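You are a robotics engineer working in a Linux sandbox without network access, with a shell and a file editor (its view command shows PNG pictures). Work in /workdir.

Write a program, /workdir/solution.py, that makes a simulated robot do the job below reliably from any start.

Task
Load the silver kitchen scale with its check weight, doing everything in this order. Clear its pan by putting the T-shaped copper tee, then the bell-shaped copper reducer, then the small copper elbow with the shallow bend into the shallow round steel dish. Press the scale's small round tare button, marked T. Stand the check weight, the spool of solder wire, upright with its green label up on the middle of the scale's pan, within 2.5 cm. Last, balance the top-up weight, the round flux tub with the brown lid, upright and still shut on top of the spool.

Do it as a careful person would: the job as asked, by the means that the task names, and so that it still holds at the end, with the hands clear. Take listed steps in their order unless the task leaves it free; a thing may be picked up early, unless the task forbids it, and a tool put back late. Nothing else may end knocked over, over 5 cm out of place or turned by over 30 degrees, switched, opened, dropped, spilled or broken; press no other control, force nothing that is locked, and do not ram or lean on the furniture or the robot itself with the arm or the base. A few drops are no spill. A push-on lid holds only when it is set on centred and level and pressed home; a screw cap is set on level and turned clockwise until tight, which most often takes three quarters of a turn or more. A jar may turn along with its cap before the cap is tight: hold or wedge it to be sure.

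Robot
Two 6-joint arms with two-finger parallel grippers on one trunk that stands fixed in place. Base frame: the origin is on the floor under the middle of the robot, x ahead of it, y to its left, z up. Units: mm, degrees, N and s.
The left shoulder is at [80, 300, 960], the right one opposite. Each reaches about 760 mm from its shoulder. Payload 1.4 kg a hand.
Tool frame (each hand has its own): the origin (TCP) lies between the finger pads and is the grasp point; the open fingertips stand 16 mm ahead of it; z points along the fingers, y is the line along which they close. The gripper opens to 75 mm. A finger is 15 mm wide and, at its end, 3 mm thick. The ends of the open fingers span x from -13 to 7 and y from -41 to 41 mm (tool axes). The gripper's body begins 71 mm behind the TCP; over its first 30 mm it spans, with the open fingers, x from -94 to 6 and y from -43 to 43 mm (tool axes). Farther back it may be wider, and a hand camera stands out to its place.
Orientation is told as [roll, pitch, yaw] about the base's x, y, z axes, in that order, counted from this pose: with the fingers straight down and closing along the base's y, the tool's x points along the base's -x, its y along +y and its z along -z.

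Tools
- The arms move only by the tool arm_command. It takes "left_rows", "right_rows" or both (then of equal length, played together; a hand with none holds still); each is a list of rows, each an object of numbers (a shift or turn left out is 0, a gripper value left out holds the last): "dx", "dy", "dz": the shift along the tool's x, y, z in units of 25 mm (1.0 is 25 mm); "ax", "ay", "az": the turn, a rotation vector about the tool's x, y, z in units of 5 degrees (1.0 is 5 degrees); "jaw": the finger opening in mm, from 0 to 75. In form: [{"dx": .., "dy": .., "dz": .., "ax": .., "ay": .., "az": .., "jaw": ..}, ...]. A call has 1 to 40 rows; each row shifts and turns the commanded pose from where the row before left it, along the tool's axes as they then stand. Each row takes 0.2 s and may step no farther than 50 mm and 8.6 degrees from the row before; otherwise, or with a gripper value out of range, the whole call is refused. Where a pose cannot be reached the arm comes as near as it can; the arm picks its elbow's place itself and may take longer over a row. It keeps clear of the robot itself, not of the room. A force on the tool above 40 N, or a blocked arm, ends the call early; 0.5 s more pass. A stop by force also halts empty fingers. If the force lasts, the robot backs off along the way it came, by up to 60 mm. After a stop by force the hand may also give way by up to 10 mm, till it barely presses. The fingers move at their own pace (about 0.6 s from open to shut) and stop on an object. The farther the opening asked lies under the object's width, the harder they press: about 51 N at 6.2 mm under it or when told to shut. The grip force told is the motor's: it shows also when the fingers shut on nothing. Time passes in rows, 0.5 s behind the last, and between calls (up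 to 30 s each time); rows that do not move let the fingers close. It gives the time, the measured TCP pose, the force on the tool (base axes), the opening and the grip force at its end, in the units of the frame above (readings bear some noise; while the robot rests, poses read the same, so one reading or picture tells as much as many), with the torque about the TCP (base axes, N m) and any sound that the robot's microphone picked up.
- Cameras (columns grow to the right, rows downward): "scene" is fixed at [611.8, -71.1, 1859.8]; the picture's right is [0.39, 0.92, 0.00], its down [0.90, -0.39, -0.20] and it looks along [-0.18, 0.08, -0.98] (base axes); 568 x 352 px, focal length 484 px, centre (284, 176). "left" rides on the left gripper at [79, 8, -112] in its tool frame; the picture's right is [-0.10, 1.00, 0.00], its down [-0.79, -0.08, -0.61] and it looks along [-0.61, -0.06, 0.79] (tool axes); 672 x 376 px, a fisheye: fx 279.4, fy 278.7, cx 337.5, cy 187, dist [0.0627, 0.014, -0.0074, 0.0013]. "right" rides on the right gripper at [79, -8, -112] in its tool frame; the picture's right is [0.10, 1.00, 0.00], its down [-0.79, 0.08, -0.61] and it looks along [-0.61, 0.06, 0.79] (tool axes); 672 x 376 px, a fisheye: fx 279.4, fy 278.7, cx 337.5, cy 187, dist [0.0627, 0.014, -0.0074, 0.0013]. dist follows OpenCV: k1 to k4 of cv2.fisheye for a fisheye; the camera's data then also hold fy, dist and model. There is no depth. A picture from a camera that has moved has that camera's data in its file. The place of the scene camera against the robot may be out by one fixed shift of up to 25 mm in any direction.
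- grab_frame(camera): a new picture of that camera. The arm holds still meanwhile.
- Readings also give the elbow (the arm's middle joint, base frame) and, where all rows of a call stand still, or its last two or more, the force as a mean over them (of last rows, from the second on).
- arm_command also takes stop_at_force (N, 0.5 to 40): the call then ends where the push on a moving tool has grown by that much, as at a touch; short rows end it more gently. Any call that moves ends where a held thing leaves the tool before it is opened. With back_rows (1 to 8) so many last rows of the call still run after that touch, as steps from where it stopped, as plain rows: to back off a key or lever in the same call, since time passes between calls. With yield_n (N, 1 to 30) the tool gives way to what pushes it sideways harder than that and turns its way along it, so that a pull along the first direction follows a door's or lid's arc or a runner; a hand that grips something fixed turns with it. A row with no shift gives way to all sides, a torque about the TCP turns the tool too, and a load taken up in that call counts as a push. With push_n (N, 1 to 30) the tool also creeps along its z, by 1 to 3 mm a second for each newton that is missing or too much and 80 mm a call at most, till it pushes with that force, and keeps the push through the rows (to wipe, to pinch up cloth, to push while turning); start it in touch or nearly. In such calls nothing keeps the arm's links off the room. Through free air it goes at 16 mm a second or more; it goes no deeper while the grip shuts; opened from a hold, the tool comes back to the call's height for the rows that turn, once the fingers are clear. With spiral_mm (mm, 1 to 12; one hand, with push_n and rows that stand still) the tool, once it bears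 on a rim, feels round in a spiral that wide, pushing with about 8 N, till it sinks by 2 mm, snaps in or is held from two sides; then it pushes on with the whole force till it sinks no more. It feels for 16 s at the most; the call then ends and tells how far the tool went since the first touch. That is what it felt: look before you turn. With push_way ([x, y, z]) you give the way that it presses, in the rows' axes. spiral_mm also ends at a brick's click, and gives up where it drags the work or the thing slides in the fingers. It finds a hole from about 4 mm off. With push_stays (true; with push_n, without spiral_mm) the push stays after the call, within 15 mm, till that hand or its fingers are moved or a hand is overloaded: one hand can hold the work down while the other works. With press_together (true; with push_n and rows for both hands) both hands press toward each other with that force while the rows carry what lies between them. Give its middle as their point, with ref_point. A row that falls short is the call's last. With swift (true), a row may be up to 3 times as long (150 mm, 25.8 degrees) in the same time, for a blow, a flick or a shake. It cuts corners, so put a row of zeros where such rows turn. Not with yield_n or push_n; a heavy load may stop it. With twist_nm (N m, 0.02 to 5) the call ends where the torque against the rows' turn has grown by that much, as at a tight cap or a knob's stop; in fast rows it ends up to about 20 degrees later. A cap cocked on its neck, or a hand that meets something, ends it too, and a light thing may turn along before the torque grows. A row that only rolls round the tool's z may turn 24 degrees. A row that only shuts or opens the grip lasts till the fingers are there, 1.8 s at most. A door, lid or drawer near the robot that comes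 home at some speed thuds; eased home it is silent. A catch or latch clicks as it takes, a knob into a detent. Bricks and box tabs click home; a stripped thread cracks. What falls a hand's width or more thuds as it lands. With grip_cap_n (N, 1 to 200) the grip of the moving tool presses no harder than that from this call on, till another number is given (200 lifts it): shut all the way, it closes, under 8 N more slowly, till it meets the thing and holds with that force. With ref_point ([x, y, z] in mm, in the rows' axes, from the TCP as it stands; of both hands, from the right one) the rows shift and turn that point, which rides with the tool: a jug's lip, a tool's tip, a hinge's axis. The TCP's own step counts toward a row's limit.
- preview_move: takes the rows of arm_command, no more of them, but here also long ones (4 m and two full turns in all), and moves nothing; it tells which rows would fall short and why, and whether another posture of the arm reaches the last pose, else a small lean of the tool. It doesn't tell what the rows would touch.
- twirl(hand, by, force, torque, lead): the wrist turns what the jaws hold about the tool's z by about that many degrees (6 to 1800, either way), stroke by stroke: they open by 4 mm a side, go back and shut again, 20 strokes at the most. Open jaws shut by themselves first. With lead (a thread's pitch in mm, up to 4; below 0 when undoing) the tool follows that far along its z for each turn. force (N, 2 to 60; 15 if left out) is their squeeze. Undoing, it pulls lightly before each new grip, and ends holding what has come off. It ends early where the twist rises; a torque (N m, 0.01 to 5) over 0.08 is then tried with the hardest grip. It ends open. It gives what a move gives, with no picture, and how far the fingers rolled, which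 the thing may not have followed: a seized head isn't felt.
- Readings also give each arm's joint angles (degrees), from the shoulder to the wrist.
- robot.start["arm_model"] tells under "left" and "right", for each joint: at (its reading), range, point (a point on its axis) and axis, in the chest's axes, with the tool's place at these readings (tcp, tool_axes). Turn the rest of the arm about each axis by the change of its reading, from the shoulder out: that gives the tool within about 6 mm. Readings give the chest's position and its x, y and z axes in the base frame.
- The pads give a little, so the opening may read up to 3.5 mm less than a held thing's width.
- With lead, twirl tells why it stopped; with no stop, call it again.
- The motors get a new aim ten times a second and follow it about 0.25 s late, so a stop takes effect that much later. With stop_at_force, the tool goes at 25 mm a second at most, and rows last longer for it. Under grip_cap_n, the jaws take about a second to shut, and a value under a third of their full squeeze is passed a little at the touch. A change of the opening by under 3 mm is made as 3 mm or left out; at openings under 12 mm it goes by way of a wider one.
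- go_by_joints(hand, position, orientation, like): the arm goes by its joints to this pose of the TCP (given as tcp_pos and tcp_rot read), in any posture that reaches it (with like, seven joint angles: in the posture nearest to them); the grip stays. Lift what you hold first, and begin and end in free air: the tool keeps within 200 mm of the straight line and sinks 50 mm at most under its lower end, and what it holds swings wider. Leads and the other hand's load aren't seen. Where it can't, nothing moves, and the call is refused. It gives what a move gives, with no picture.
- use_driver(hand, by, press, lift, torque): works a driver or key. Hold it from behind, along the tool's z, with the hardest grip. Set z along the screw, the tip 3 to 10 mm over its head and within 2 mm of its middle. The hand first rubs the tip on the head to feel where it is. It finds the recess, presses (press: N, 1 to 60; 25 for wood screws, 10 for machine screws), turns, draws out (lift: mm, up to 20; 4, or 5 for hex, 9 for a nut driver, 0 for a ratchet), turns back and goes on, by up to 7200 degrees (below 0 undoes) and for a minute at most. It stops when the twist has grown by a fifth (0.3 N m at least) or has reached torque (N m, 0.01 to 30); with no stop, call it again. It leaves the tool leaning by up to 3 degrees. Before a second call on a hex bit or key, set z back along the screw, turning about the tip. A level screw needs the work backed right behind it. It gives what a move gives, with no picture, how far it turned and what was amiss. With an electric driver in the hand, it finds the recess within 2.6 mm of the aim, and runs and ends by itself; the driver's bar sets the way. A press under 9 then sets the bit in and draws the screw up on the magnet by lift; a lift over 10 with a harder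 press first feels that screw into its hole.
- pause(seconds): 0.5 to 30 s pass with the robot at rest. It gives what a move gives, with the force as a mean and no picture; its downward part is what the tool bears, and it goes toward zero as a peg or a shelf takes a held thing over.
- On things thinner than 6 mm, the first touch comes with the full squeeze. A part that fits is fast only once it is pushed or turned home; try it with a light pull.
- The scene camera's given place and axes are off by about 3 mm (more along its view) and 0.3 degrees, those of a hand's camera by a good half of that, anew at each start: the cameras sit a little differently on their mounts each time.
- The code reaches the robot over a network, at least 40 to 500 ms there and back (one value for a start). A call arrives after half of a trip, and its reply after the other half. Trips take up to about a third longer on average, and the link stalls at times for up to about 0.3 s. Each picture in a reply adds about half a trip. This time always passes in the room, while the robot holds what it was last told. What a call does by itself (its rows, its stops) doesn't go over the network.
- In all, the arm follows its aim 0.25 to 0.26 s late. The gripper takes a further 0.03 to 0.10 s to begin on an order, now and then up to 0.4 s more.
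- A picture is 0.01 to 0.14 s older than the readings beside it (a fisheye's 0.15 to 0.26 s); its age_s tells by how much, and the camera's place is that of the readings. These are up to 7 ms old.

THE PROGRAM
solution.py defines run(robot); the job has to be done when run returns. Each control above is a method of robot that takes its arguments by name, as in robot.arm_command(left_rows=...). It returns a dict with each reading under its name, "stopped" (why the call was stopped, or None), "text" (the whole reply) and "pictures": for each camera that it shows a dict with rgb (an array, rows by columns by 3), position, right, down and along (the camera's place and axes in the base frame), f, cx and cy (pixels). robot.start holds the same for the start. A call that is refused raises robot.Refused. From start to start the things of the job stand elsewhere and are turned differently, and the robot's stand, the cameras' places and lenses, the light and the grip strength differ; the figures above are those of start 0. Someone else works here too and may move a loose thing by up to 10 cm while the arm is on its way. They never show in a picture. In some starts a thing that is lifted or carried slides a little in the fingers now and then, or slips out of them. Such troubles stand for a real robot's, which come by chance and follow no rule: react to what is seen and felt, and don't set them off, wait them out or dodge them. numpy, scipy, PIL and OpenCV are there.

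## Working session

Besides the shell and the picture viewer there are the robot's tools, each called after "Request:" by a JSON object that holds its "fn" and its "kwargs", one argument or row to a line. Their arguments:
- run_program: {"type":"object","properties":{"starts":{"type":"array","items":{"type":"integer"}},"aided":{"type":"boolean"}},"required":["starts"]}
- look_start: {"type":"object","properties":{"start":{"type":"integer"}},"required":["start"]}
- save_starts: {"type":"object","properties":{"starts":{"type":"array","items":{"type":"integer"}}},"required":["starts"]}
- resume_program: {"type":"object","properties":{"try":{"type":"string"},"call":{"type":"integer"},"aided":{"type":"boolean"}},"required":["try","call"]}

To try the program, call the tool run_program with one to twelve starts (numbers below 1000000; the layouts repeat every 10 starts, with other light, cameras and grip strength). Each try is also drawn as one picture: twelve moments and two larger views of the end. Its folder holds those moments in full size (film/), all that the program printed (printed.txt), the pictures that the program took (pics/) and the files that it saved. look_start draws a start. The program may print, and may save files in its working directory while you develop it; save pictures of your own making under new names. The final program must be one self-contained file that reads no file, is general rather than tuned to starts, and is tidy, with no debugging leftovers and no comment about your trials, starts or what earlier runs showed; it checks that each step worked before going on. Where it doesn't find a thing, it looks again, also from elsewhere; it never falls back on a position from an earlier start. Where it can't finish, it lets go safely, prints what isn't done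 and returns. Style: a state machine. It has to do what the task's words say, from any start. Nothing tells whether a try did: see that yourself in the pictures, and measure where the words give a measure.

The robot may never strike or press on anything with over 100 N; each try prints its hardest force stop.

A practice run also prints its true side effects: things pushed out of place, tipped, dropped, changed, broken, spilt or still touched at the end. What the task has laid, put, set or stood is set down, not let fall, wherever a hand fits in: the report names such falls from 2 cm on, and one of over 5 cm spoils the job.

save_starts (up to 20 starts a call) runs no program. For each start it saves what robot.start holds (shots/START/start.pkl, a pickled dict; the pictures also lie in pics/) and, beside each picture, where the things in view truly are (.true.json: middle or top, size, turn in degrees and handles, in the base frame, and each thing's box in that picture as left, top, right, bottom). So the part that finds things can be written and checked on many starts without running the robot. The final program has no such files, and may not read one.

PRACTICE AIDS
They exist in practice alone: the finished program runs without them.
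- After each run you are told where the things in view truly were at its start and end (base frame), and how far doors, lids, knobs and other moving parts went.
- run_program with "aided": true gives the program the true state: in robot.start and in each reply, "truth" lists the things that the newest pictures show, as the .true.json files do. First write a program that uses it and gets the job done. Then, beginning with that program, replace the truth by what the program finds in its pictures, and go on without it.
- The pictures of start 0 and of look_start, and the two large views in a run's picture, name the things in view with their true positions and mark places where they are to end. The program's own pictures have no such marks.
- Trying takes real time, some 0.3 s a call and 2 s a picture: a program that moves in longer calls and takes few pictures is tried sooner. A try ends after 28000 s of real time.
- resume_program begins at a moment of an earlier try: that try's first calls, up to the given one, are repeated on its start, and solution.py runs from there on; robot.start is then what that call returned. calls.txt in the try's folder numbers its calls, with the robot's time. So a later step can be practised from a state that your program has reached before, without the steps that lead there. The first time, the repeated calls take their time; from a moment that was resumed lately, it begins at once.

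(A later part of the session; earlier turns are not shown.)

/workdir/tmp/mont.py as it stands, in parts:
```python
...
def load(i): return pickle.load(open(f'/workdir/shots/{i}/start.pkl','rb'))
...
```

View /workdir/tmp/m_a.png

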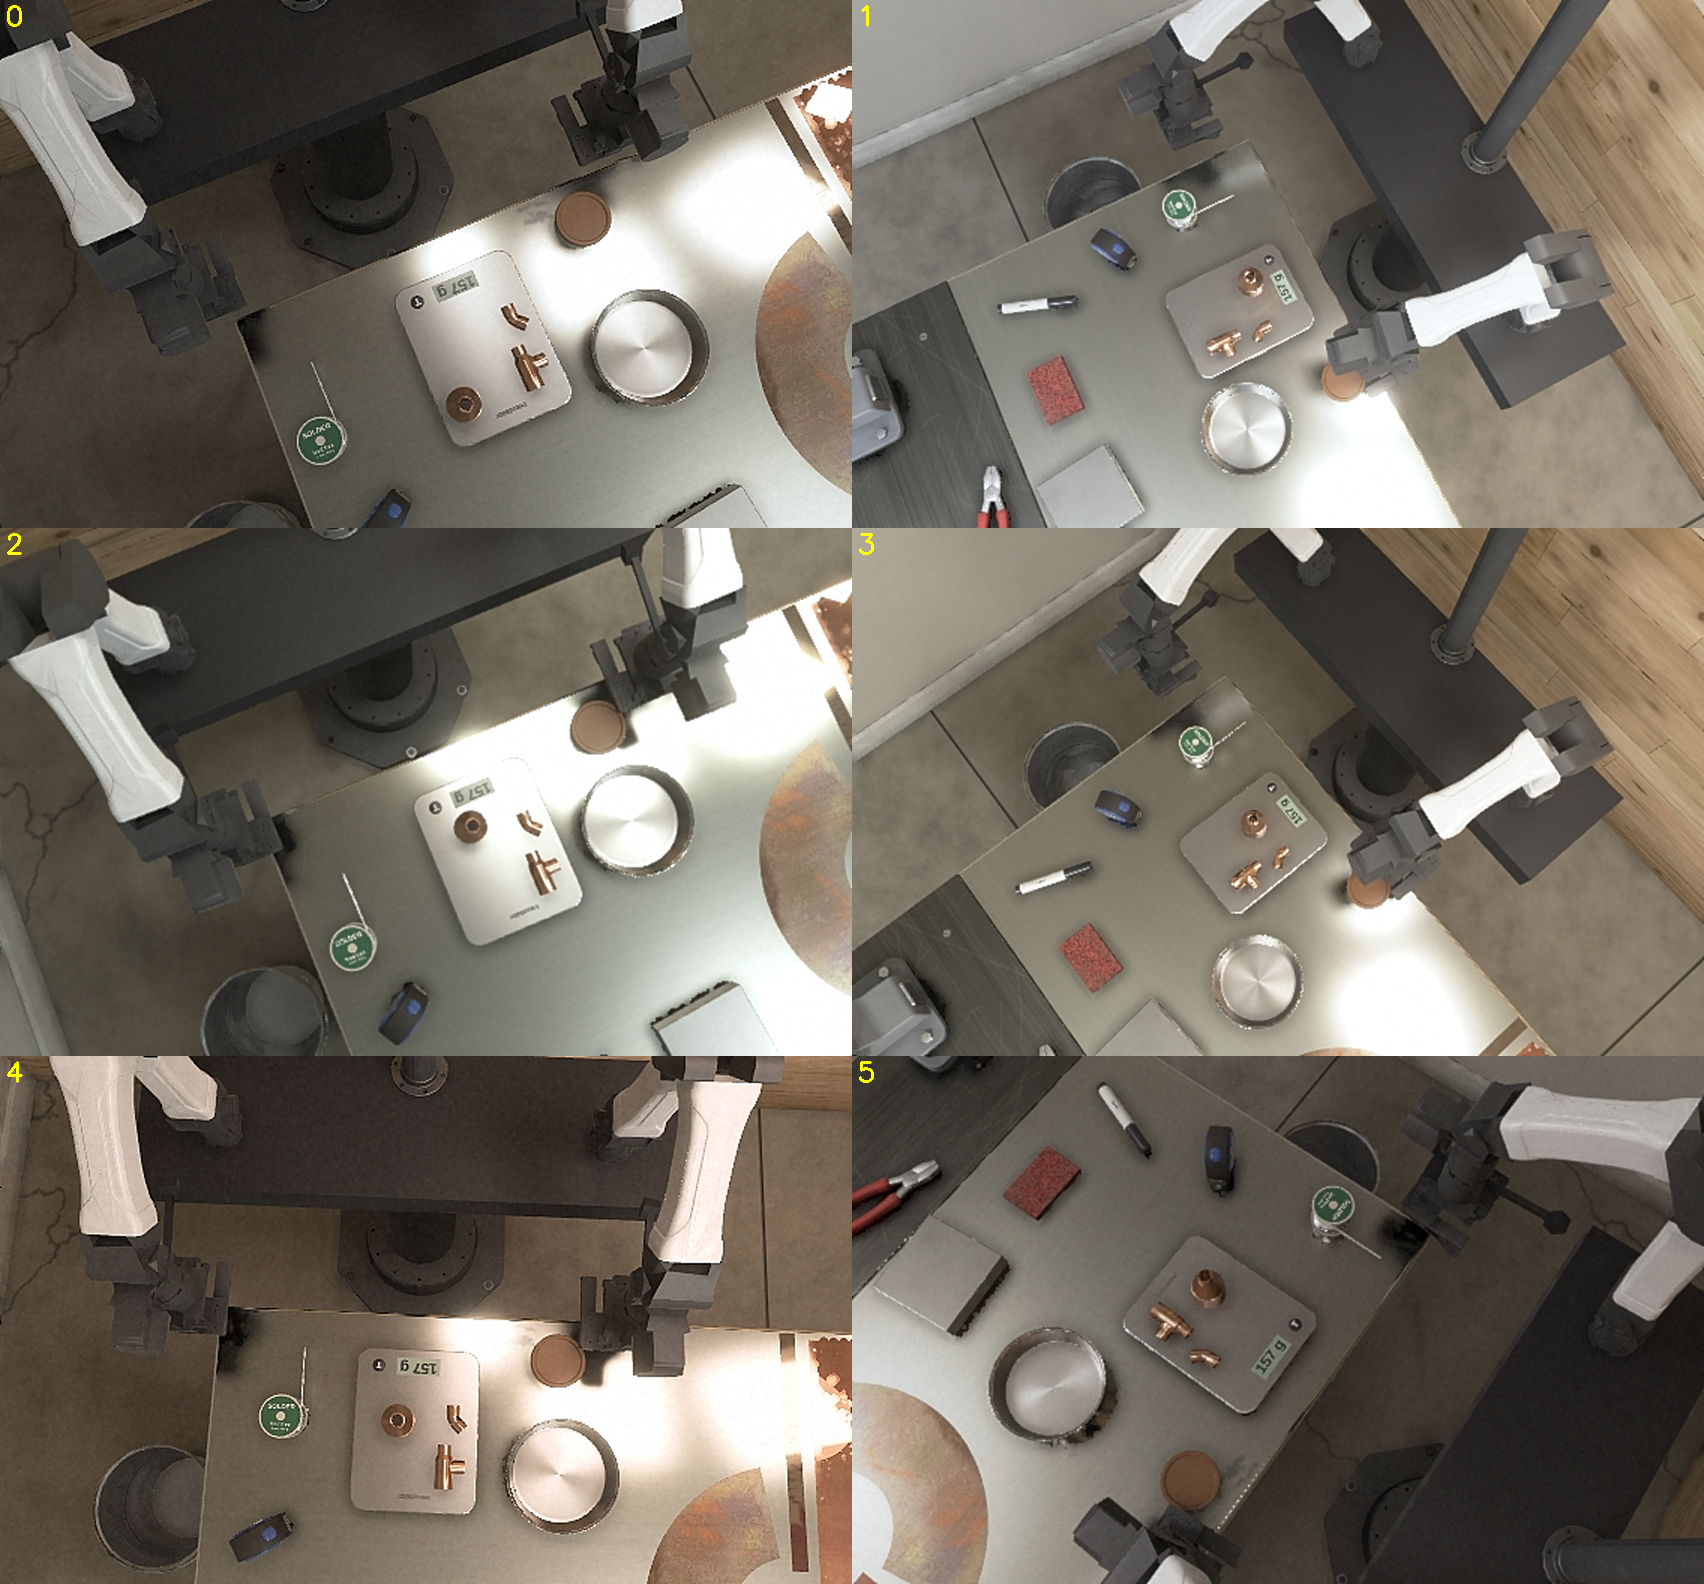

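View /workdir/tmp/m_b.png

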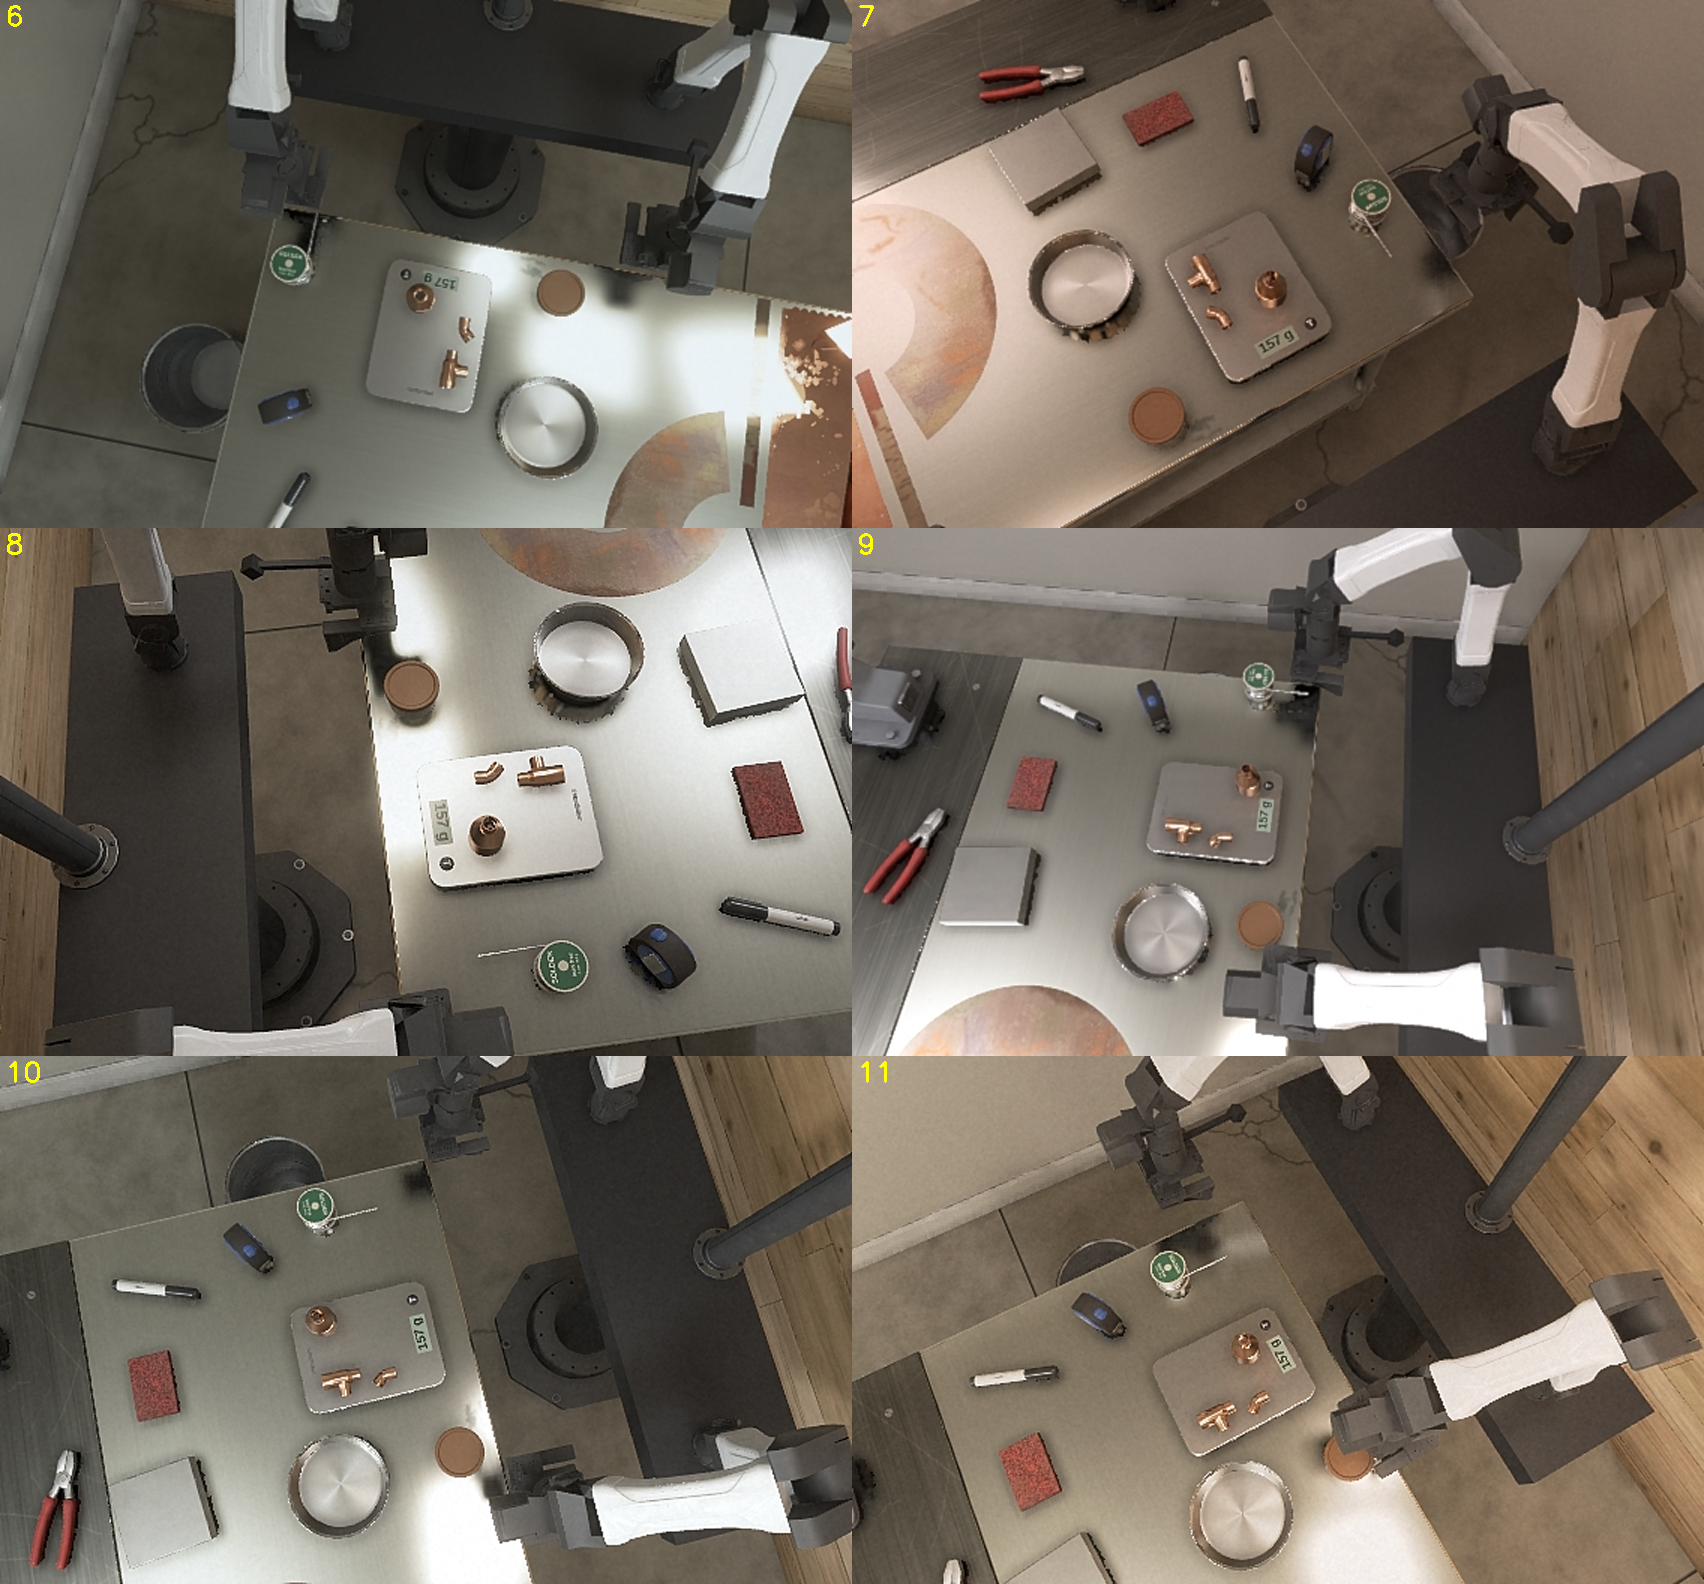

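View /workdir/tmp/m_c.png

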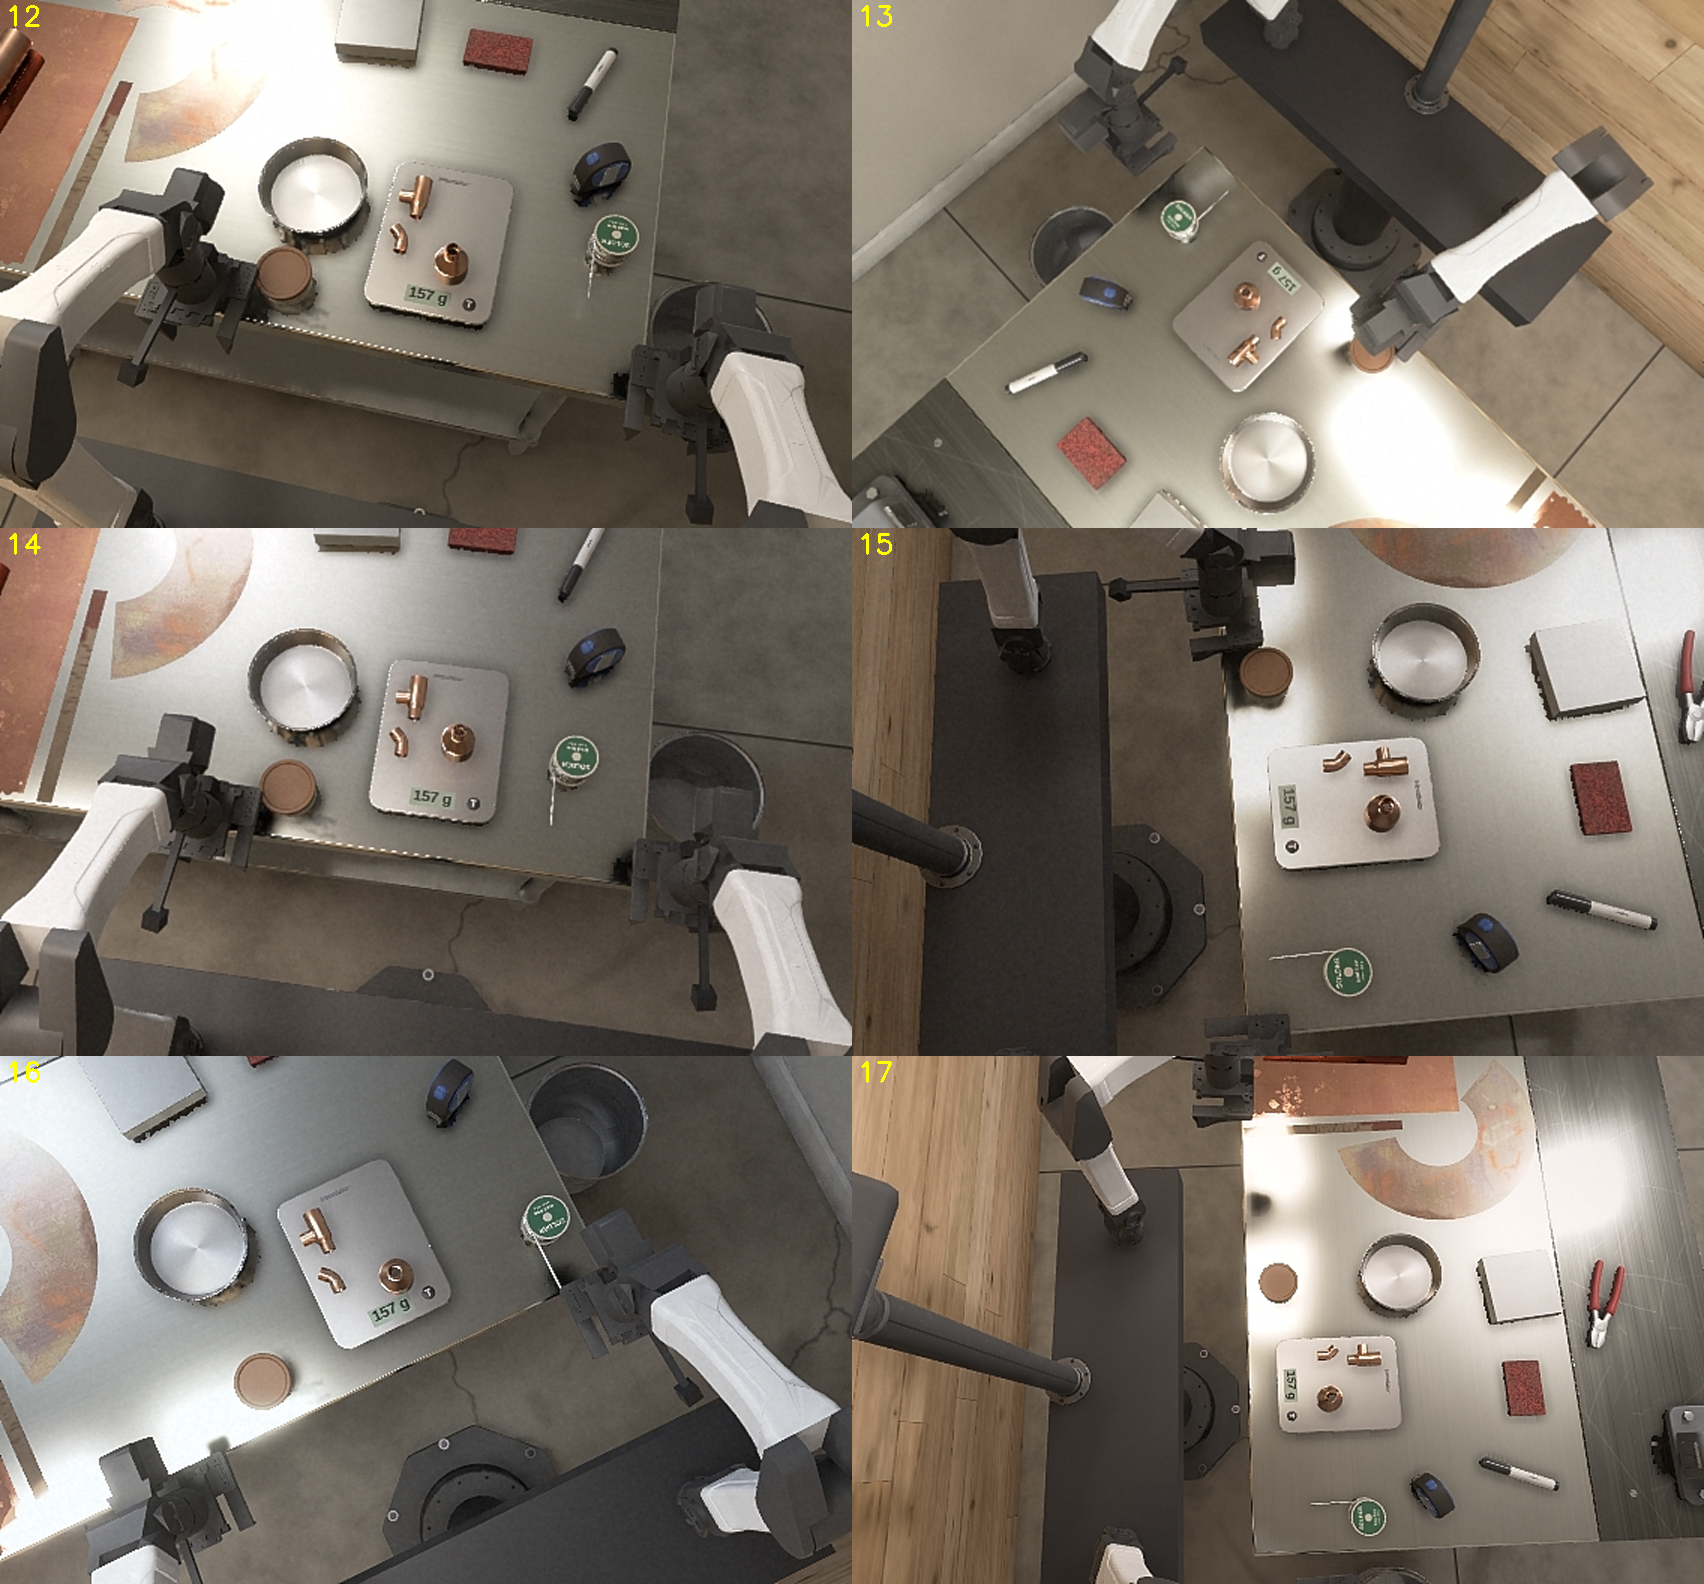

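```bash
cd /workdir; cat > tmp/tab.py <<'E'
import json,pickle,numpy as np
names=['kitchen scale','kitchen scale pan','kitchen scale tare button','copper tee','copper reducer coupling','shallow copper elbow','steel parts dish','solder wire spool','flux tub','flux tub lid']
T={}
for i in range(20):
    T[i]={t['name']:t for t in json.load(open(f'shots/{i}/pics/000_scene.true.json'))['things']}
for n in names:
    print(n)
    for i in range(20):
        t=T[i].get(n)
        if t is None: print(i,None); continue
        if i<12: print('  ',i,t.get('centre',t.get('top')),t.get('size'),t.get('yaw'),t.get('tilt'),t.get('foot_top_z'),t.get('handles',''))
print(set(k for i in T for k in T[i]))
for i in range(20):
    s=pickle.load(open(f'shots/{i}/start.pkl','rb'))
    p=s['pictures']['scene']
    print(i,s['left_tcp_pos'],s['right_tcp_pos'],s['chest position'],p['position'],p['along'],p['f'],s['pictures']['left']['f'],s['pictures']['left']['cx'],s['pictures']['left']['cy'])
E
python3 tmp/tab.py
```

```text
kitchen scale
   0 [560.0, 20.0, 899.0] [170.0, 220.0, 18.0] -90.0 0 [890.0, 908.0] 
   1 [510.0, 70.0, 899.0] [170.0, 220.0, 18.0] -90.0 0 [890.0, 908.0] 
   2 [510.0, 20.0, 899.0] [170.0, 220.0, 18.0] -90.0 0 [890.0, 908.0] 
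   3 [510.0, 70.0, 899.0] [170.0, 220.0, 18.0] -90.0 0 [890.0, 908.0] 
   4 [510.0, 20.0, 899.0] [170.0, 220.0, 18.0] -90.0 0 [890.0, 908.0] 
   5 [510.0, 20.0, 899.0] [170.0, 220.0, 18.0] -90.0 0 [890.0, 908.0] 
   6 [560.0, -30.0, 899.0] [170.0, 220.0, 18.0] -90.0 0 [890.0, 908.0] 
7 None
   8 [510.0, -30.0, 899.0] [170.0, 220.0, 18.0] -90.0 0 [890.0, 908.0] 
   9 [510.0, 20.0, 899.0] [170.0, 220.0, 18.0] -90.0 0 [890.0, 908.0] 
   10 [560.0, 20.0, 899.0] [170.0, 220.0, 18.0] -90.0 0 [890.0, 908.0] 
   11 [510.0, 70.0, 899.0] [170.0, 220.0, 18.0] -90.0 0 [890.0, 908.0] 
17 None
kitchen scale pan
   0 [578.0, 20.0, 908.0] [146.0, 140.0] -90.0 None None 
   1 [528.0, 70.0, 908.0] [146.0, 140.0] -90.0 None None 
   2 [528.0, 20.0, 908.0] [146.0, 140.0] -90.0 None None 
   3 [528.0, 70.0, 908.0] [146.0, 140.0] -90.0 None None 
   4 [528.0, 20.0, 908.0] [146.0, 140.0] -90.0 None None 
   5 [528.0, 20.0, 908.0] [146.0, 140.0] -90.0 None None 
   6 [578.0, -30.0, 908.0] [146.0, 140.0] -90.0 None None 
   7 [478.0, -30.0, 908.0] [146.0, 140.0] -90.0 None None 
   8 [528.0, -30.0, 908.0] [146.0, 140.0] -90.0 None None 
   9 [528.0, 20.0, 908.0] [146.0, 140.0] -90.0 None None 
   10 [578.0, 20.0, 908.0] [146.0, 140.0] -90.0 None None 
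   11 [528.0, 70.0, 908.0] [146.0, 140.0] -90.0 None None 
kitchen scale tare button
   0 [474.0, -35.0, 909.0] None None None None [[474.0, -35.0, 911.0]]
   1 [424.0, 15.0, 909.0] None None None None [[424.0, 15.0, 911.0]]
   2 [424.0, -35.0, 909.0] None None None None [[424.0, -35.0, 911.0]]
   3 [424.0, 15.0, 909.0] None None None None [[424.0, 15.0, 911.0]]
   4 [424.0, -35.0, 909.0] None None None None [[424.0, -35.0, 911.0]]
   5 [424.0, -35.0, 909.0] None None None None [[424.0, -35.0, 911.0]]
   6 [474.0, -85.0, 909.0] None None None None [[474.0, -85.0, 911.0]]
   7 [374.0, -85.0, 909.0] None None None None [[374.0, -85.0, 911.0]]
   8 [424.0, -85.0, 909.0] None None None None [[424.0, -85.0, 911.0]]
   9 [424.0, -35.0, 909.0] None None None None [[424.0, -35.0, 911.0]]
   10 [474.0, -35.0, 909.0] None None None None [[474.0, -35.0, 911.0]]
   11 [424.0, 15.0, 909.0] None None None None [[424.0, 15.0, 911.0]]
copper tee
   0 [608.0, 67.0, 919.0] [39.0, 25.0, 58.0] 90.0 93 [903.0, 935.0] 
   1 [558.0, 117.0, 919.0] [39.0, 25.0, 58.0] 90.0 93 [903.0, 935.0] 
   2 [558.0, 67.0, 919.0] [39.0, 25.0, 58.0] 90.0 93 [903.0, 935.0] 
   3 [558.0, 117.0, 919.0] [39.0, 25.0, 58.0] 90.0 93 [903.0, 935.0] 
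   4 [558.0, 67.0, 919.0] [39.0, 25.0, 58.0] 90.0 93 [903.0, 935.0] 
   5 [558.0, 67.0, 919.0] [39.0, 25.0, 58.0] 90.0 93 [903.0, 935.0] 
   6 [608.0, 17.0, 919.0] [39.0, 25.0, 58.0] 90.0 93 [903.0, 935.0] 
   7 [508.0, 17.0, 919.0] [39.0, 25.0, 58.0] 90.0 93 [903.0, 935.0] 
   8 [558.0, 17.0, 919.0] [39.0, 25.0, 58.0] 90.0 93 [903.0, 935.0] 
   9 [558.0, 67.0, 919.0] [39.0, 25.0, 58.0] 90.0 93 [903.0, 935.0] 
   10 [608.0, 67.0, 919.0] [39.0, 25.0, 58.0] 90.0 93 [903.0, 935.0] 
   11 [558.0, 117.0, 919.0] [39.0, 25.0, 58.0] 90.0 93 [903.0, 935.0] 
copper reducer coupling
   0 [619.0, -33.0, 942.0] [44.0, 44.0, 68.0] -18.0 0 [908.0, 976.0] 
   1 [472.0, 39.0, 942.0] [44.0, 44.0, 68.0] 70.0 0 [908.0, 976.0] 
   2 [467.0, -2.0, 942.0] [44.0, 44.0, 68.0] 96.0 0 [908.0, 976.0] 
   3 [493.0, 49.0, 942.0] [44.0, 44.0, 68.0] 173.0 0 [908.0, 976.0] 
   4 [500.0, -4.0, 942.0] [44.0, 44.0, 68.0] 32.0 0 [908.0, 976.0] 
   5 [545.0, -4.0, 942.0] [44.0, 44.0, 68.0] -142.0 0 [908.0, 976.0] 
   6 [509.0, -55.0, 942.0] [44.0, 44.0, 68.0] 103.0 0 [908.0, 976.0] 
   7 [441.0, -59.0, 942.0] [44.0, 44.0, 68.0] 24.0 0 [908.0, 976.0] 
   8 [477.0, -60.0, 942.0] [44.0, 44.0, 68.0] 177.0 0 [908.0, 976.0] 
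   9 [460.0, -34.0, 942.0] [44.0, 44.0, 68.0] 44.0 0 [908.0, 976.0] 
   10 [619.0, -33.0, 942.0] [44.0, 44.0, 68.0] -18.0 0 [908.0, 976.0] 
   11 [472.0, 39.0, 942.0] [44.0, 44.0, 68.0] 70.0 0 [908.0, 976.0] 
shallow copper elbow
   0 [545.0, 75.0, 917.0] [29.0, 18.0, 39.0] 90.0 90 [908.0, 926.0] 
   1 [495.0, 125.0, 917.0] [29.0, 18.0, 39.0] 90.0 90 [908.0, 926.0] 
   2 [495.0, 75.0, 917.0] [29.0, 18.0, 39.0] 90.0 90 [908.0, 926.0] 
   3 [495.0, 125.0, 917.0] [29.0, 18.0, 39.0] 90.0 90 [908.0, 926.0] 
   4 [495.0, 75.0, 917.0] [29.0, 18.0, 39.0] 90.0 90 [908.0, 926.0] 
   5 [495.0, 75.0, 917.0] [29.0, 18.0, 39.0] 90.0 90 [908.0, 926.0] 
   6 [545.0, 25.0, 917.0] [29.0, 18.0, 39.0] 90.0 90 [908.0, 926.0] 
   7 [445.0, 25.0, 917.0] [29.0, 18.0, 39.0] 90.0 90 [908.0, 926.0] 
   8 [495.0, 25.0, 917.0] [29.0, 18.0, 39.0] 90.0 90 [908.0, 926.0] 
   9 [495.0, 75.0, 917.0] [29.0, 18.0, 39.0] 90.0 90 [908.0, 926.0] 
   10 [545.0, 75.0, 917.0] [29.0, 18.0, 39.0] 90.0 90 [908.0, 926.0] 
   11 [495.0, 125.0, 917.0] [29.0, 18.0, 39.0] 90.0 90 [908.0, 926.0] 
steel parts dish
   0 [646.0, 214.0, 911.0] [150.0, 146.0, 42.0] 170.0 0 [890.0, 932.0] 
   1 [589.0, 258.0, 911.0] [150.0, 146.0, 42.0] 81.0 0 [890.0, 932.0] 
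   2 [544.0, 206.0, 911.0] [150.0, 146.0, 42.0] 174.0 0 [890.0, 932.0] 
   3 [654.0, 261.0, 911.0] [150.0, 146.0, 42.0] -108.0 0 [890.0, 932.0] 
   4 [562.0, 217.0, 911.0] [150.0, 146.0, 42.0] -113.0 0 [890.0, 932.0] 
   5 [634.0, 220.0, 911.0] [150.0, 146.0, 42.0] -103.0 0 [890.0, 932.0] 
   6 [664.0, 170.0, 911.0] [150.0, 146.0, 42.0] -123.0 0 [890.0, 932.0] 
   7 [588.0, 169.0, 911.0] [150.0, 146.0, 42.0] -18.0 0 [890.0, 932.0] 
   8 [655.0, 181.0, 911.0] [150.0, 146.0, 42.0] 10.0 0 [890.0, 932.0] 
   9 [563.0, 235.0, 911.0] [150.0, 146.0, 42.0] 67.0 0 [890.0, 932.0] 
   10 [646.0, 214.0, 911.0] [150.0, 146.0, 42.0] 170.0 0 [890.0, 932.0] 
   11 [589.0, 258.0, 911.0] [150.0, 146.0, 42.0] 81.0 0 [890.0, 932.0] 
solder wire spool
   0 [556.0, -214.0, 911.0] [58.0, 124.0, 42.0] 90.0 0 [890.0, 932.0] 
   1 [490.0, -142.0, 911.0] [58.0, 124.0, 42.0] 90.0 0 [890.0, 932.0] 
   2 [520.0, -207.0, 911.0] [58.0, 124.0, 42.0] 90.0 0 [890.0, 932.0] 
   3 [447.0, -133.0, 911.0] [58.0, 124.0, 42.0] 90.0 0 [890.0, 932.0] 
   4 [467.0, -161.0, 911.0] [58.0, 124.0, 42.0] 90.0 0 [890.0, 932.0] 
   5 [445.0, -201.0, 911.0] [58.0, 124.0, 42.0] 90.0 0 [890.0, 932.0] 
   6 [461.0, -267.0, 911.0] [58.0, 124.0, 42.0] 90.0 0 [890.0, 932.0] 
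   7 [461.0, -259.0, 911.0] [58.0, 124.0, 42.0] 90.0 0 [890.0, 932.0] 
   8 [506.0, -228.0, 911.0] [58.0, 124.0, 42.0] 90.0 0 [890.0, 932.0] 
   9 [434.0, -247.0, 911.0] [58.0, 124.0, 42.0] 90.0 0 [890.0, 932.0] 
   10 [556.0, -214.0, 911.0] [58.0, 124.0, 42.0] 90.0 0 [890.0, 932.0] 
   11 [490.0, -142.0, 911.0] [58.0, 124.0, 42.0] 90.0 0 [890.0, 932.0] 
flux tub
   0 [460.0, 210.0, 908.0] [68.0, 68.0, 35.0] 90.0 0 [890.0, 925.0] 
   1 [410.0, 260.0, 908.0] [68.0, 68.0, 35.0] 90.0 0 [890.0, 925.0] 
   2 [410.0, 210.0, 908.0] [68.0, 68.0, 35.0] 90.0 0 [890.0, 925.0] 
   3 [410.0, 260.0, 908.0] [68.0, 68.0, 35.0] 90.0 0 [890.0, 925.0] 
   4 [410.0, 210.0, 908.0] [68.0, 68.0, 35.0] 90.0 0 [890.0, 925.0] 
   5 [410.0, 210.0, 908.0] [68.0, 68.0, 35.0] 90.0 0 [890.0, 925.0] 
   6 [460.0, 160.0, 908.0] [68.0, 68.0, 35.0] 90.0 0 [890.0, 925.0] 
   7 [360.0, 160.0, 908.0] [68.0, 68.0, 35.0] 90.0 0 [890.0, 925.0] 
   8 [410.0, 160.0, 908.0] [68.0, 68.0, 35.0] 90.0 0 [890.0, 925.0] 
   9 [410.0, 210.0, 908.0] [68.0, 68.0, 35.0] 90.0 0 [890.0, 925.0] 
   10 [460.0, 210.0, 908.0] [68.0, 68.0, 35.0] 90.0 0 [890.0, 925.0] 
   11 [410.0, 260.0, 908.0] [68.0, 68.0, 35.0] 90.0 0 [890.0, 925.0] 
flux tub lid
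   0 [460.0, 210.0, 924.0] [76.0, 76.0, 10.0] 90.0 0 [919.0, 929.0] 
   1 [410.0, 260.0, 924.0] [76.0, 76.0, 10.0] 90.0 0 [919.0, 929.0] 
   2 [410.0, 210.0, 924.0] [76.0, 76.0, 10.0] 90.0 0 [919.0, 929.0] 
   3 [410.0, 260.0, 924.0] [76.0, 76.0, 10.0] 90.0 0 [919.0, 929.0] 
   4 [410.0, 210.0, 924.0] [76.0, 76.0, 10.0] 90.0 0 [919.0, 929.0] 
   5 [410.0, 210.0, 924.0] [76.0, 76.0, 10.0] 90.0 0 [919.0, 929.0] 
   6 [460.0, 160.0, 924.0] [76.0, 76.0, 10.0] 90.0 0 [919.0, 929.0] 
7 None
   8 [410.0, 160.0, 924.0] [76.0, 76.0, 10.0] 90.0 0 [919.0, 929.0] 
   9 [410.0, 210.0, 924.0] [76.0, 76.0, 10.0] 90.0 0 [919.0, 929.0] 
   10 [460.0, 210.0, 924.0] [76.0, 76.0, 10.0] 90.0 0 [919.0, 929.0] 
   11 [410.0, 260.0, 924.0] [76.0, 76.0, 10.0] 90.0 0 [919.0, 929.0] 
17 None
{'eighth bend of the thin copper strip', 'copper tee', 'fifth bend of the thin copper strip', 'steel parts dish', 'fourth bend of the thin copper strip', 'seventh bend of the thin copper strip', 'flux tub lid', 'thin copper strip', 'kitchen scale tare button', 'kitchen scale pan', 'flux tub', 'sixth bend of the thin copper strip', 'kitchen scale', 'solder wire spool', 'copper reducer coupling', 'third bend of the thin copper strip', 'tape measure', 'shallow copper elbow'}
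0 [306.3, 298.0, 885.2] [306.4, -299.9, 884.4] [-0.1, 0.0, 960.2] [ 611.8  -71.1 1859.8] [-0.1824  0.0784 -0.9801] 483.6 279.4 337.5 187.0
1 [297.8, 244.5, 884.3] [396.5, -297.9, 884.3] [-0.1, 0.3, 959.9] [ 565.2  334.9 2149.9] [-0.1246 -0.2403 -0.9627] 483.6 279.4 337.5 187.0
2 [308.9, 302.3, 885.1] [305.9, -300.1, 884.4] [-0.1, 0.1, 960.0] [ 480.8  -52.7 1840.9] [-0.0777  0.0328 -0.9964] 452.8 279.4 337.5 187.0
3 [299.1, 246.3, 886.3] [393.9, -300.1, 885.6] [0.1, -0.1, 960.1] [ 627.9  301.1 2168.2] [-0.1696 -0.2086 -0.9632] 483.6 279.4 337.5 187.0
4 [305.6, 297.8, 884.6] [305.4, -302.3, 884.4] [0.0, 0.0, 959.9] [ 535.4   38.1 1875.1] [-0.1678 -0.0066 -0.9858] 464.6 279.4 337.5 187.0
5 [308.8, 300.5, 885.7] [305.8, -302.3, 884.5] [-0.1, -0.1, 960.0] [ 276.2  193.7 1851.4] [ 0.1742 -0.2448 -0.9538] 483.6 279.4 337.5 187.0
6 [306.9, 299.1, 885.7] [306.8, -300.2, 884.7] [0.1, -0.1, 959.9] [ 616.   -17.3 1872.8] [-0.1672 -0.032  -0.9854] 404.1 279.4 337.5 187.0
7 [236.6, 463.0, 1034.5] [378.1, -409.2, 884.8] [-0.2, -0.1, 960.0] [ 107.4  122.8 1901.4] [ 0.336  -0.1903 -0.9224] 483.6 279.4 337.5 187.0
8 [306.6, 300.7, 885.0] [308.4, -300.7, 884.3] [-0.0, -0.2, 960.0] [ 368.3 -314.8 1796.4] [ 0.0433  0.344  -0.938 ] 483.6 279.4 337.5 187.0
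9 [306.1, 299.7, 885.5] [308.2, -300.8, 884.7] [0.0, -0.0, 960.0] [ 362.   327.9 1798.8] [ 0.0403 -0.378  -0.9249] 361.1 279.4 337.5 187.0
10 [306.3, 300.3, 884.8] [305.8, -300.6, 884.3] [-0.1, -0.0, 960.0] [ 481.1  143.6 1861.8] [-0.0389 -0.1549 -0.9872] 407.6 279.4 337.5 187.0
11 [299.3, 246.2, 885.8] [397.4, -300.5, 885.2] [-0.0, -0.0, 959.9] [ 535.4  285.6 1800.4] [-0.1462 -0.2773 -0.9496] 376.2 279.4 337.5 187.0
12 [309.8, 301.0, 886.0] [306.0, -301.5, 884.2] [-0.0, -0.0, 960.1] [ 109.2  -63.1 1787.9] [ 0.3848  0.0844 -0.9191] 476.1 279.4 337.5 187.0
13 [299.4, 246.4, 886.2] [393.9, -299.8, 885.7] [0.2, -0.2, 959.8] [ 563.8  181.5 1842. ] [-0.1632 -0.1631 -0.973 ] 365.5 279.4 337.5 187.0
14 [305.3, 298.6, 884.2] [303.8, -301.8, 884.3] [0.2, 0.0, 960.0] [ 187.1  -20.7 1850.6] [ 0.2599  0.0342 -0.965 ] 483.6 279.4 337.5 187.0
15 [308.7, 300.6, 885.4] [305.7, -301.9, 884.1] [-0.1, 0.2, 960.0] [ 383.  -229.4 1855.9] [ 0.0213  0.2659 -0.9638] 483.6 279.4 337.5 187.0
16 [306.6, 299.7, 884.9] [306.6, -299.6, 884.3] [0.0, -0.1, 960.0] [ 371.4  -20.2 1872.3] [ 0.0801 -0.038  -0.9961] 483.6 279.4 337.5 187.0
17 [236.7, 463.4, 1034.8] [377.8, -409.2, 884.5] [-0.1, 0.0, 960.1] [ 358.3 -148.7 1938.5] [ 0.0092  0.225  -0.9743] 377.8 279.4 337.5 187.0
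18 [306.2, 299.5, 885.5] [308.2, -297.9, 885.0] [-0.1, 0.1, 960.1] [ 462.2 -202.2 1838. ] [-0.0462  0.204  -0.9779] 476.2 279.4 337.5 187.0
19 [306.3, 297.9, 885.2] [307.4, -302.6, 884.7] [-0.1, 0.1, 960.0] [ 606.6 -150.8 1824.5] [-0.2637  0.1435 -0.9539] 483.6 279.4 337.5 187.0
```

```bash
cd /workdir
cat > lib0.py <<'E'
import numpy as np, pickle, time
from scipy.spatial.transform import Rotation as Rot
R0=np.diag([-1.,1,-1])
def rpy2R(r): return Rot.from_euler('xyz',r,degrees=True).as_matrix()@R0
def R2rpy(R): return Rot.from_matrix(R@R0).as_euler('xyz',degrees=True)
def rv(v): return Rot.from_rotvec(v).as_matrix()
def logR(R): return Rot.from_matrix(R).as_rotvec()
def aim(az,tilt,roll=0):
    return Rot.from_euler('z',az,degrees=True).as_matrix()@Rot.from_euler('y',-tilt,degrees=True).as_matrix()@R0@Rot.from_euler('z',roll,degrees=True).as_matrix()
J=[0,1,3,4,5,6]
class Kin:
    def __init__(s,start,hand):
        m=start['arm_model'][hand]; c=np.array(start['chest position'])
        s.at=np.array(m['at'])[J]; s.rng=np.array(m['range'])[J]
        s.pt=np.array(m['point'])[J]+c; s.ax=np.array(m['axis'])[J]; s.ax/=np.linalg.norm(s.ax,axis=1)[:,None]
        s.tcp=np.array(m['tcp'])+c; s.R=Rot.from_matrix(np.array(m['tool_axes']).T).as_matrix()
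    def fk(s,q,jac=False):
        R=np.eye(3); t=np.zeros(3); P=[];A=[]
        for k in range(6):
            P.append(R@s.pt[k]+t); A.append(R@s.ax[k])
            Q=rv(s.ax[k]*np.radians(q[k]-s.at[k]))
            t=R@(s.pt[k]-Q@s.pt[k])+t; R=R@Q
        p=R@s.tcp+t
        if jac:
            A=np.array(A);P=np.array(P)
            return p,R@s.R,np.vstack([np.cross(A,p-P).T,A.T])
        return p,R@s.R
    def ik(s,p,R,q0=None):
        q=np.array(s.at if q0 is None else q0,float)
        for it in range(60):
            pp,RR,Jm=s.fk(q,True)
            e=np.r_[p-pp,200*logR(R@RR.T)]
            if np.linalg.norm(e)<0.05: break
            Jm=Jm*np.array([1,1,1,200,200,200])[:,None]
            d=np.linalg.solve(Jm.T@Jm+100*np.eye(6),Jm.T@e)
            d*=min(1,0.3/np.abs(d).max())
            q=np.clip(q+np.degrees(d),s.rng[:,0],s.rng[:,1])
        return q,np.linalg.norm(e)
class Bot:
    def __init__(s,robot):
        s.r=robot; s.last=robot.start; s.log=[('start',{},robot.start)]
        s.kin={h:Kin(robot.start,h) for h in('left','right')}
        s.cmd={h:s.pose(h) for h in('left','right')}
    def pose(s,h): return np.array(s.last[h+'_tcp_pos']),rpy2R(s.last[h+'_tcp_rot'])
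    def call(s,name,**k):
        r=getattr(s.r,name)(**k); s.log.append((name,{'cmd':dict(s.cmd),**k},r))
        if 'left_tcp_pos' in r: s.last=r
        return r
    def rows(s,h,p,R,step=30,turn=6,jaw=None,n=None):
        p0,Ra=s.cmd[h]; p=np.array(p,float); w=logR(Ra.T@R)
        n=n or int(max(1,np.ceil(np.linalg.norm(p-p0)/step),np.ceil(np.degrees(np.linalg.norm(w))/turn)))
        out=[]
        for i in range(n):
            Ri=Ra@rv(w*i/n); d=Ri.T@(p-p0)/n/25; a=np.degrees(w)/n/5
            row=dict(dx=float(d[0]),dy=float(d[1]),dz=float(d[2]),ax=float(a[0]),ay=float(a[1]),az=float(a[2]))
            if jaw is not None: row['jaw']=float(jaw)
            out.append(row)
        s.cmd[h]=(p,R); return out
    def move(s,h,p,R,step=30,turn=6,jaw=None,hold=2,tag='',**k):
        rows=s.rows(h,p,R,step,turn,jaw)+[{'dx':0.0}]*hold
        for i in range(0,len(rows),40): r=s.call('arm_command',**{h+'_rows':rows[i:i+40]},**k)
        pm,Rm=s.pose(h)
        print(tag,h,'t',r['clock'],'cmd',np.round(p,1),'err',np.round(pm-p,1),np.round(np.degrees(logR(Rm@R.T)),1),'F',r[h+'_ft_force'],'w',r[h+'_width'],r[h+'_grip_force'],r['stopped'],list(r.get('pictures',{})))
        return r
    def save(s): pickle.dump(s.log,open('log.pkl','wb'))
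E
cat > tmp/reach.py <<'E'
import sys; sys.path.insert(0,'/workdir')
from lib0 import *
s=pickle.load(open('/workdir/shots/0/start.pkl','rb'))
K=Kin(s,'left')
for z in (920,960,1020,1080,1150):
  for tilt in (-20,0,15,25,35,45,55,65):
    ok=[]
    for d in range(200,780,10):
        q,e=K.ik(np.array([60+d,300,z]),aim(0,tilt))
        if e<0.5: ok.append((d,q))
    print(z,tilt,(ok[0][0],ok[-1][0],np.round(ok[-1][1])) if ok else None)
E
python3 tmp/reach.py
```

```text
920 -20 (200, 310, array([ 0., 38., 74., 88., 90.,  0.]))
920 0 (200, 440, array([-0., 55., 37., 88., 90.,  0.]))
920 15 (200, 510, array([-0., 60., 28., 78., 90.,  0.]))
920 25 (200, 550, array([-0., 57., 34., 63., 90.,  0.]))
920 35 (200, 600, array([-0., 62., 29., 54., 90.,  0.]))
920 45 (200, 640, array([-0., 61., 35., 39., 90.,  0.]))
920 55 (200, 690, array([-0., 74., 16., 35., 90., -0.]))
920 65 (200, 720, array([-0., 71., 30., 14., 90., -0.]))
960 -20 (200, 240, array([ 0., 21., 91., 88., 90.,  0.]))
960 0 (200, 400, array([ 0., 42., 52., 86., 90.,  0.]))
960 15 (200, 490, array([-0., 54., 29., 82., 90.,  0.]))
960 25 (200, 540, array([-0., 60., 19., 76., 90.,  0.]))
960 35 (200, 580, array([-0., 55., 33., 57., 90.,  0.]))
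960 45 (200, 630, array([-0., 60., 28., 47., 90.,  0.]))
960 55 (200, 670, array([-0., 61., 33., 31., 90., -0.]))
960 65 (200, 710, array([-0., 66., 30., 19., 90., -0.]))
1020 -20 None
1020 0 (200, 310, array([ 0., 19., 73., 88., 90.,  0.]))
1020 15 (200, 440, array([ 0., 40., 40., 85., 90.,  0.]))
1020 25 (200, 500, array([ 0., 48., 27., 80., 90.,  0.]))
1020 35 (200, 550, array([-0., 50., 27., 68., 90.,  0.]))
1020 45 (200, 600, array([-0., 53., 27., 55., 90.,  0.]))
1020 55 (200, 650, array([-0., 59., 23., 44., 90.,  0.]))
1020 65 (200, 690, array([-0., 60., 28., 27., 90., -0.]))
1080 -20 None
1080 0 None
1080 15 (200, 350, array([ 0., 19., 58., 88., 90.,  0.]))
1080 25 (200, 440, array([ 0., 34., 37., 84., 90.,  0.]))
1080 35 (200, 500, array([ 0., 39., 32., 74., 90.,  0.]))
1080 45 (200, 560, array([ 0., 46., 25., 64., 90.,  0.]))
1080 55 (200, 610, array([-0., 47., 30., 48., 90.,  0.]))
1080 65 (200, 660, array([-0., 53., 28., 35., 90., -0.]))
1150 -20 None
1150 0 None
1150 15 None
1150 25 None
1150 35 (200, 420, array([ 0., 26., 33., 85., 90.,  0.]))
1150 45 (200, 490, array([ 0., 33., 28., 74., 90.,  0.]))
1150 55 (200, 550, array([ 0., 36., 31., 58., 90.,  0.]))
1150 65 (200, 610, array([-0., 43., 28., 44., 90., -0.]))
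```

```bash
cd /workdir; cat > ex1.py <<'E'

def run(robot):
    b=Bot(robot)
    try:
        p,R=b.cmd['left']
        b.move('left',p+[0,0,120],R)
        b.move('left',[370,210,1005],aim(-16,0))
        b.move('left',[450,100,1010],aim(-27,20))
        b.move('left',[450,100,1010],aim(-27,35))
        b.move('left',[500,80,1000],aim(-27,45))
        p,R=b.cmd['right']
        b.move('right',p+[0,0,120],R)
        b.move('right',[470,-150,1005],aim(20,25))
        b.move('right',[400,-100,1020],aim(20,35,-90))
        b.move('right',[400,-100,1020],aim(20,35,0))
        r=b.call('preview_move',left_rows=[{'dz':4.0}])
        print(r)
        r=b.call('grab_frame',camera='scene'); print(r['text'])
        print(b.log[1][2]['text'])
    finally:
        b.save()
E
cat lib0.py ex1.py > solution.py
```

```text
(no output)
```

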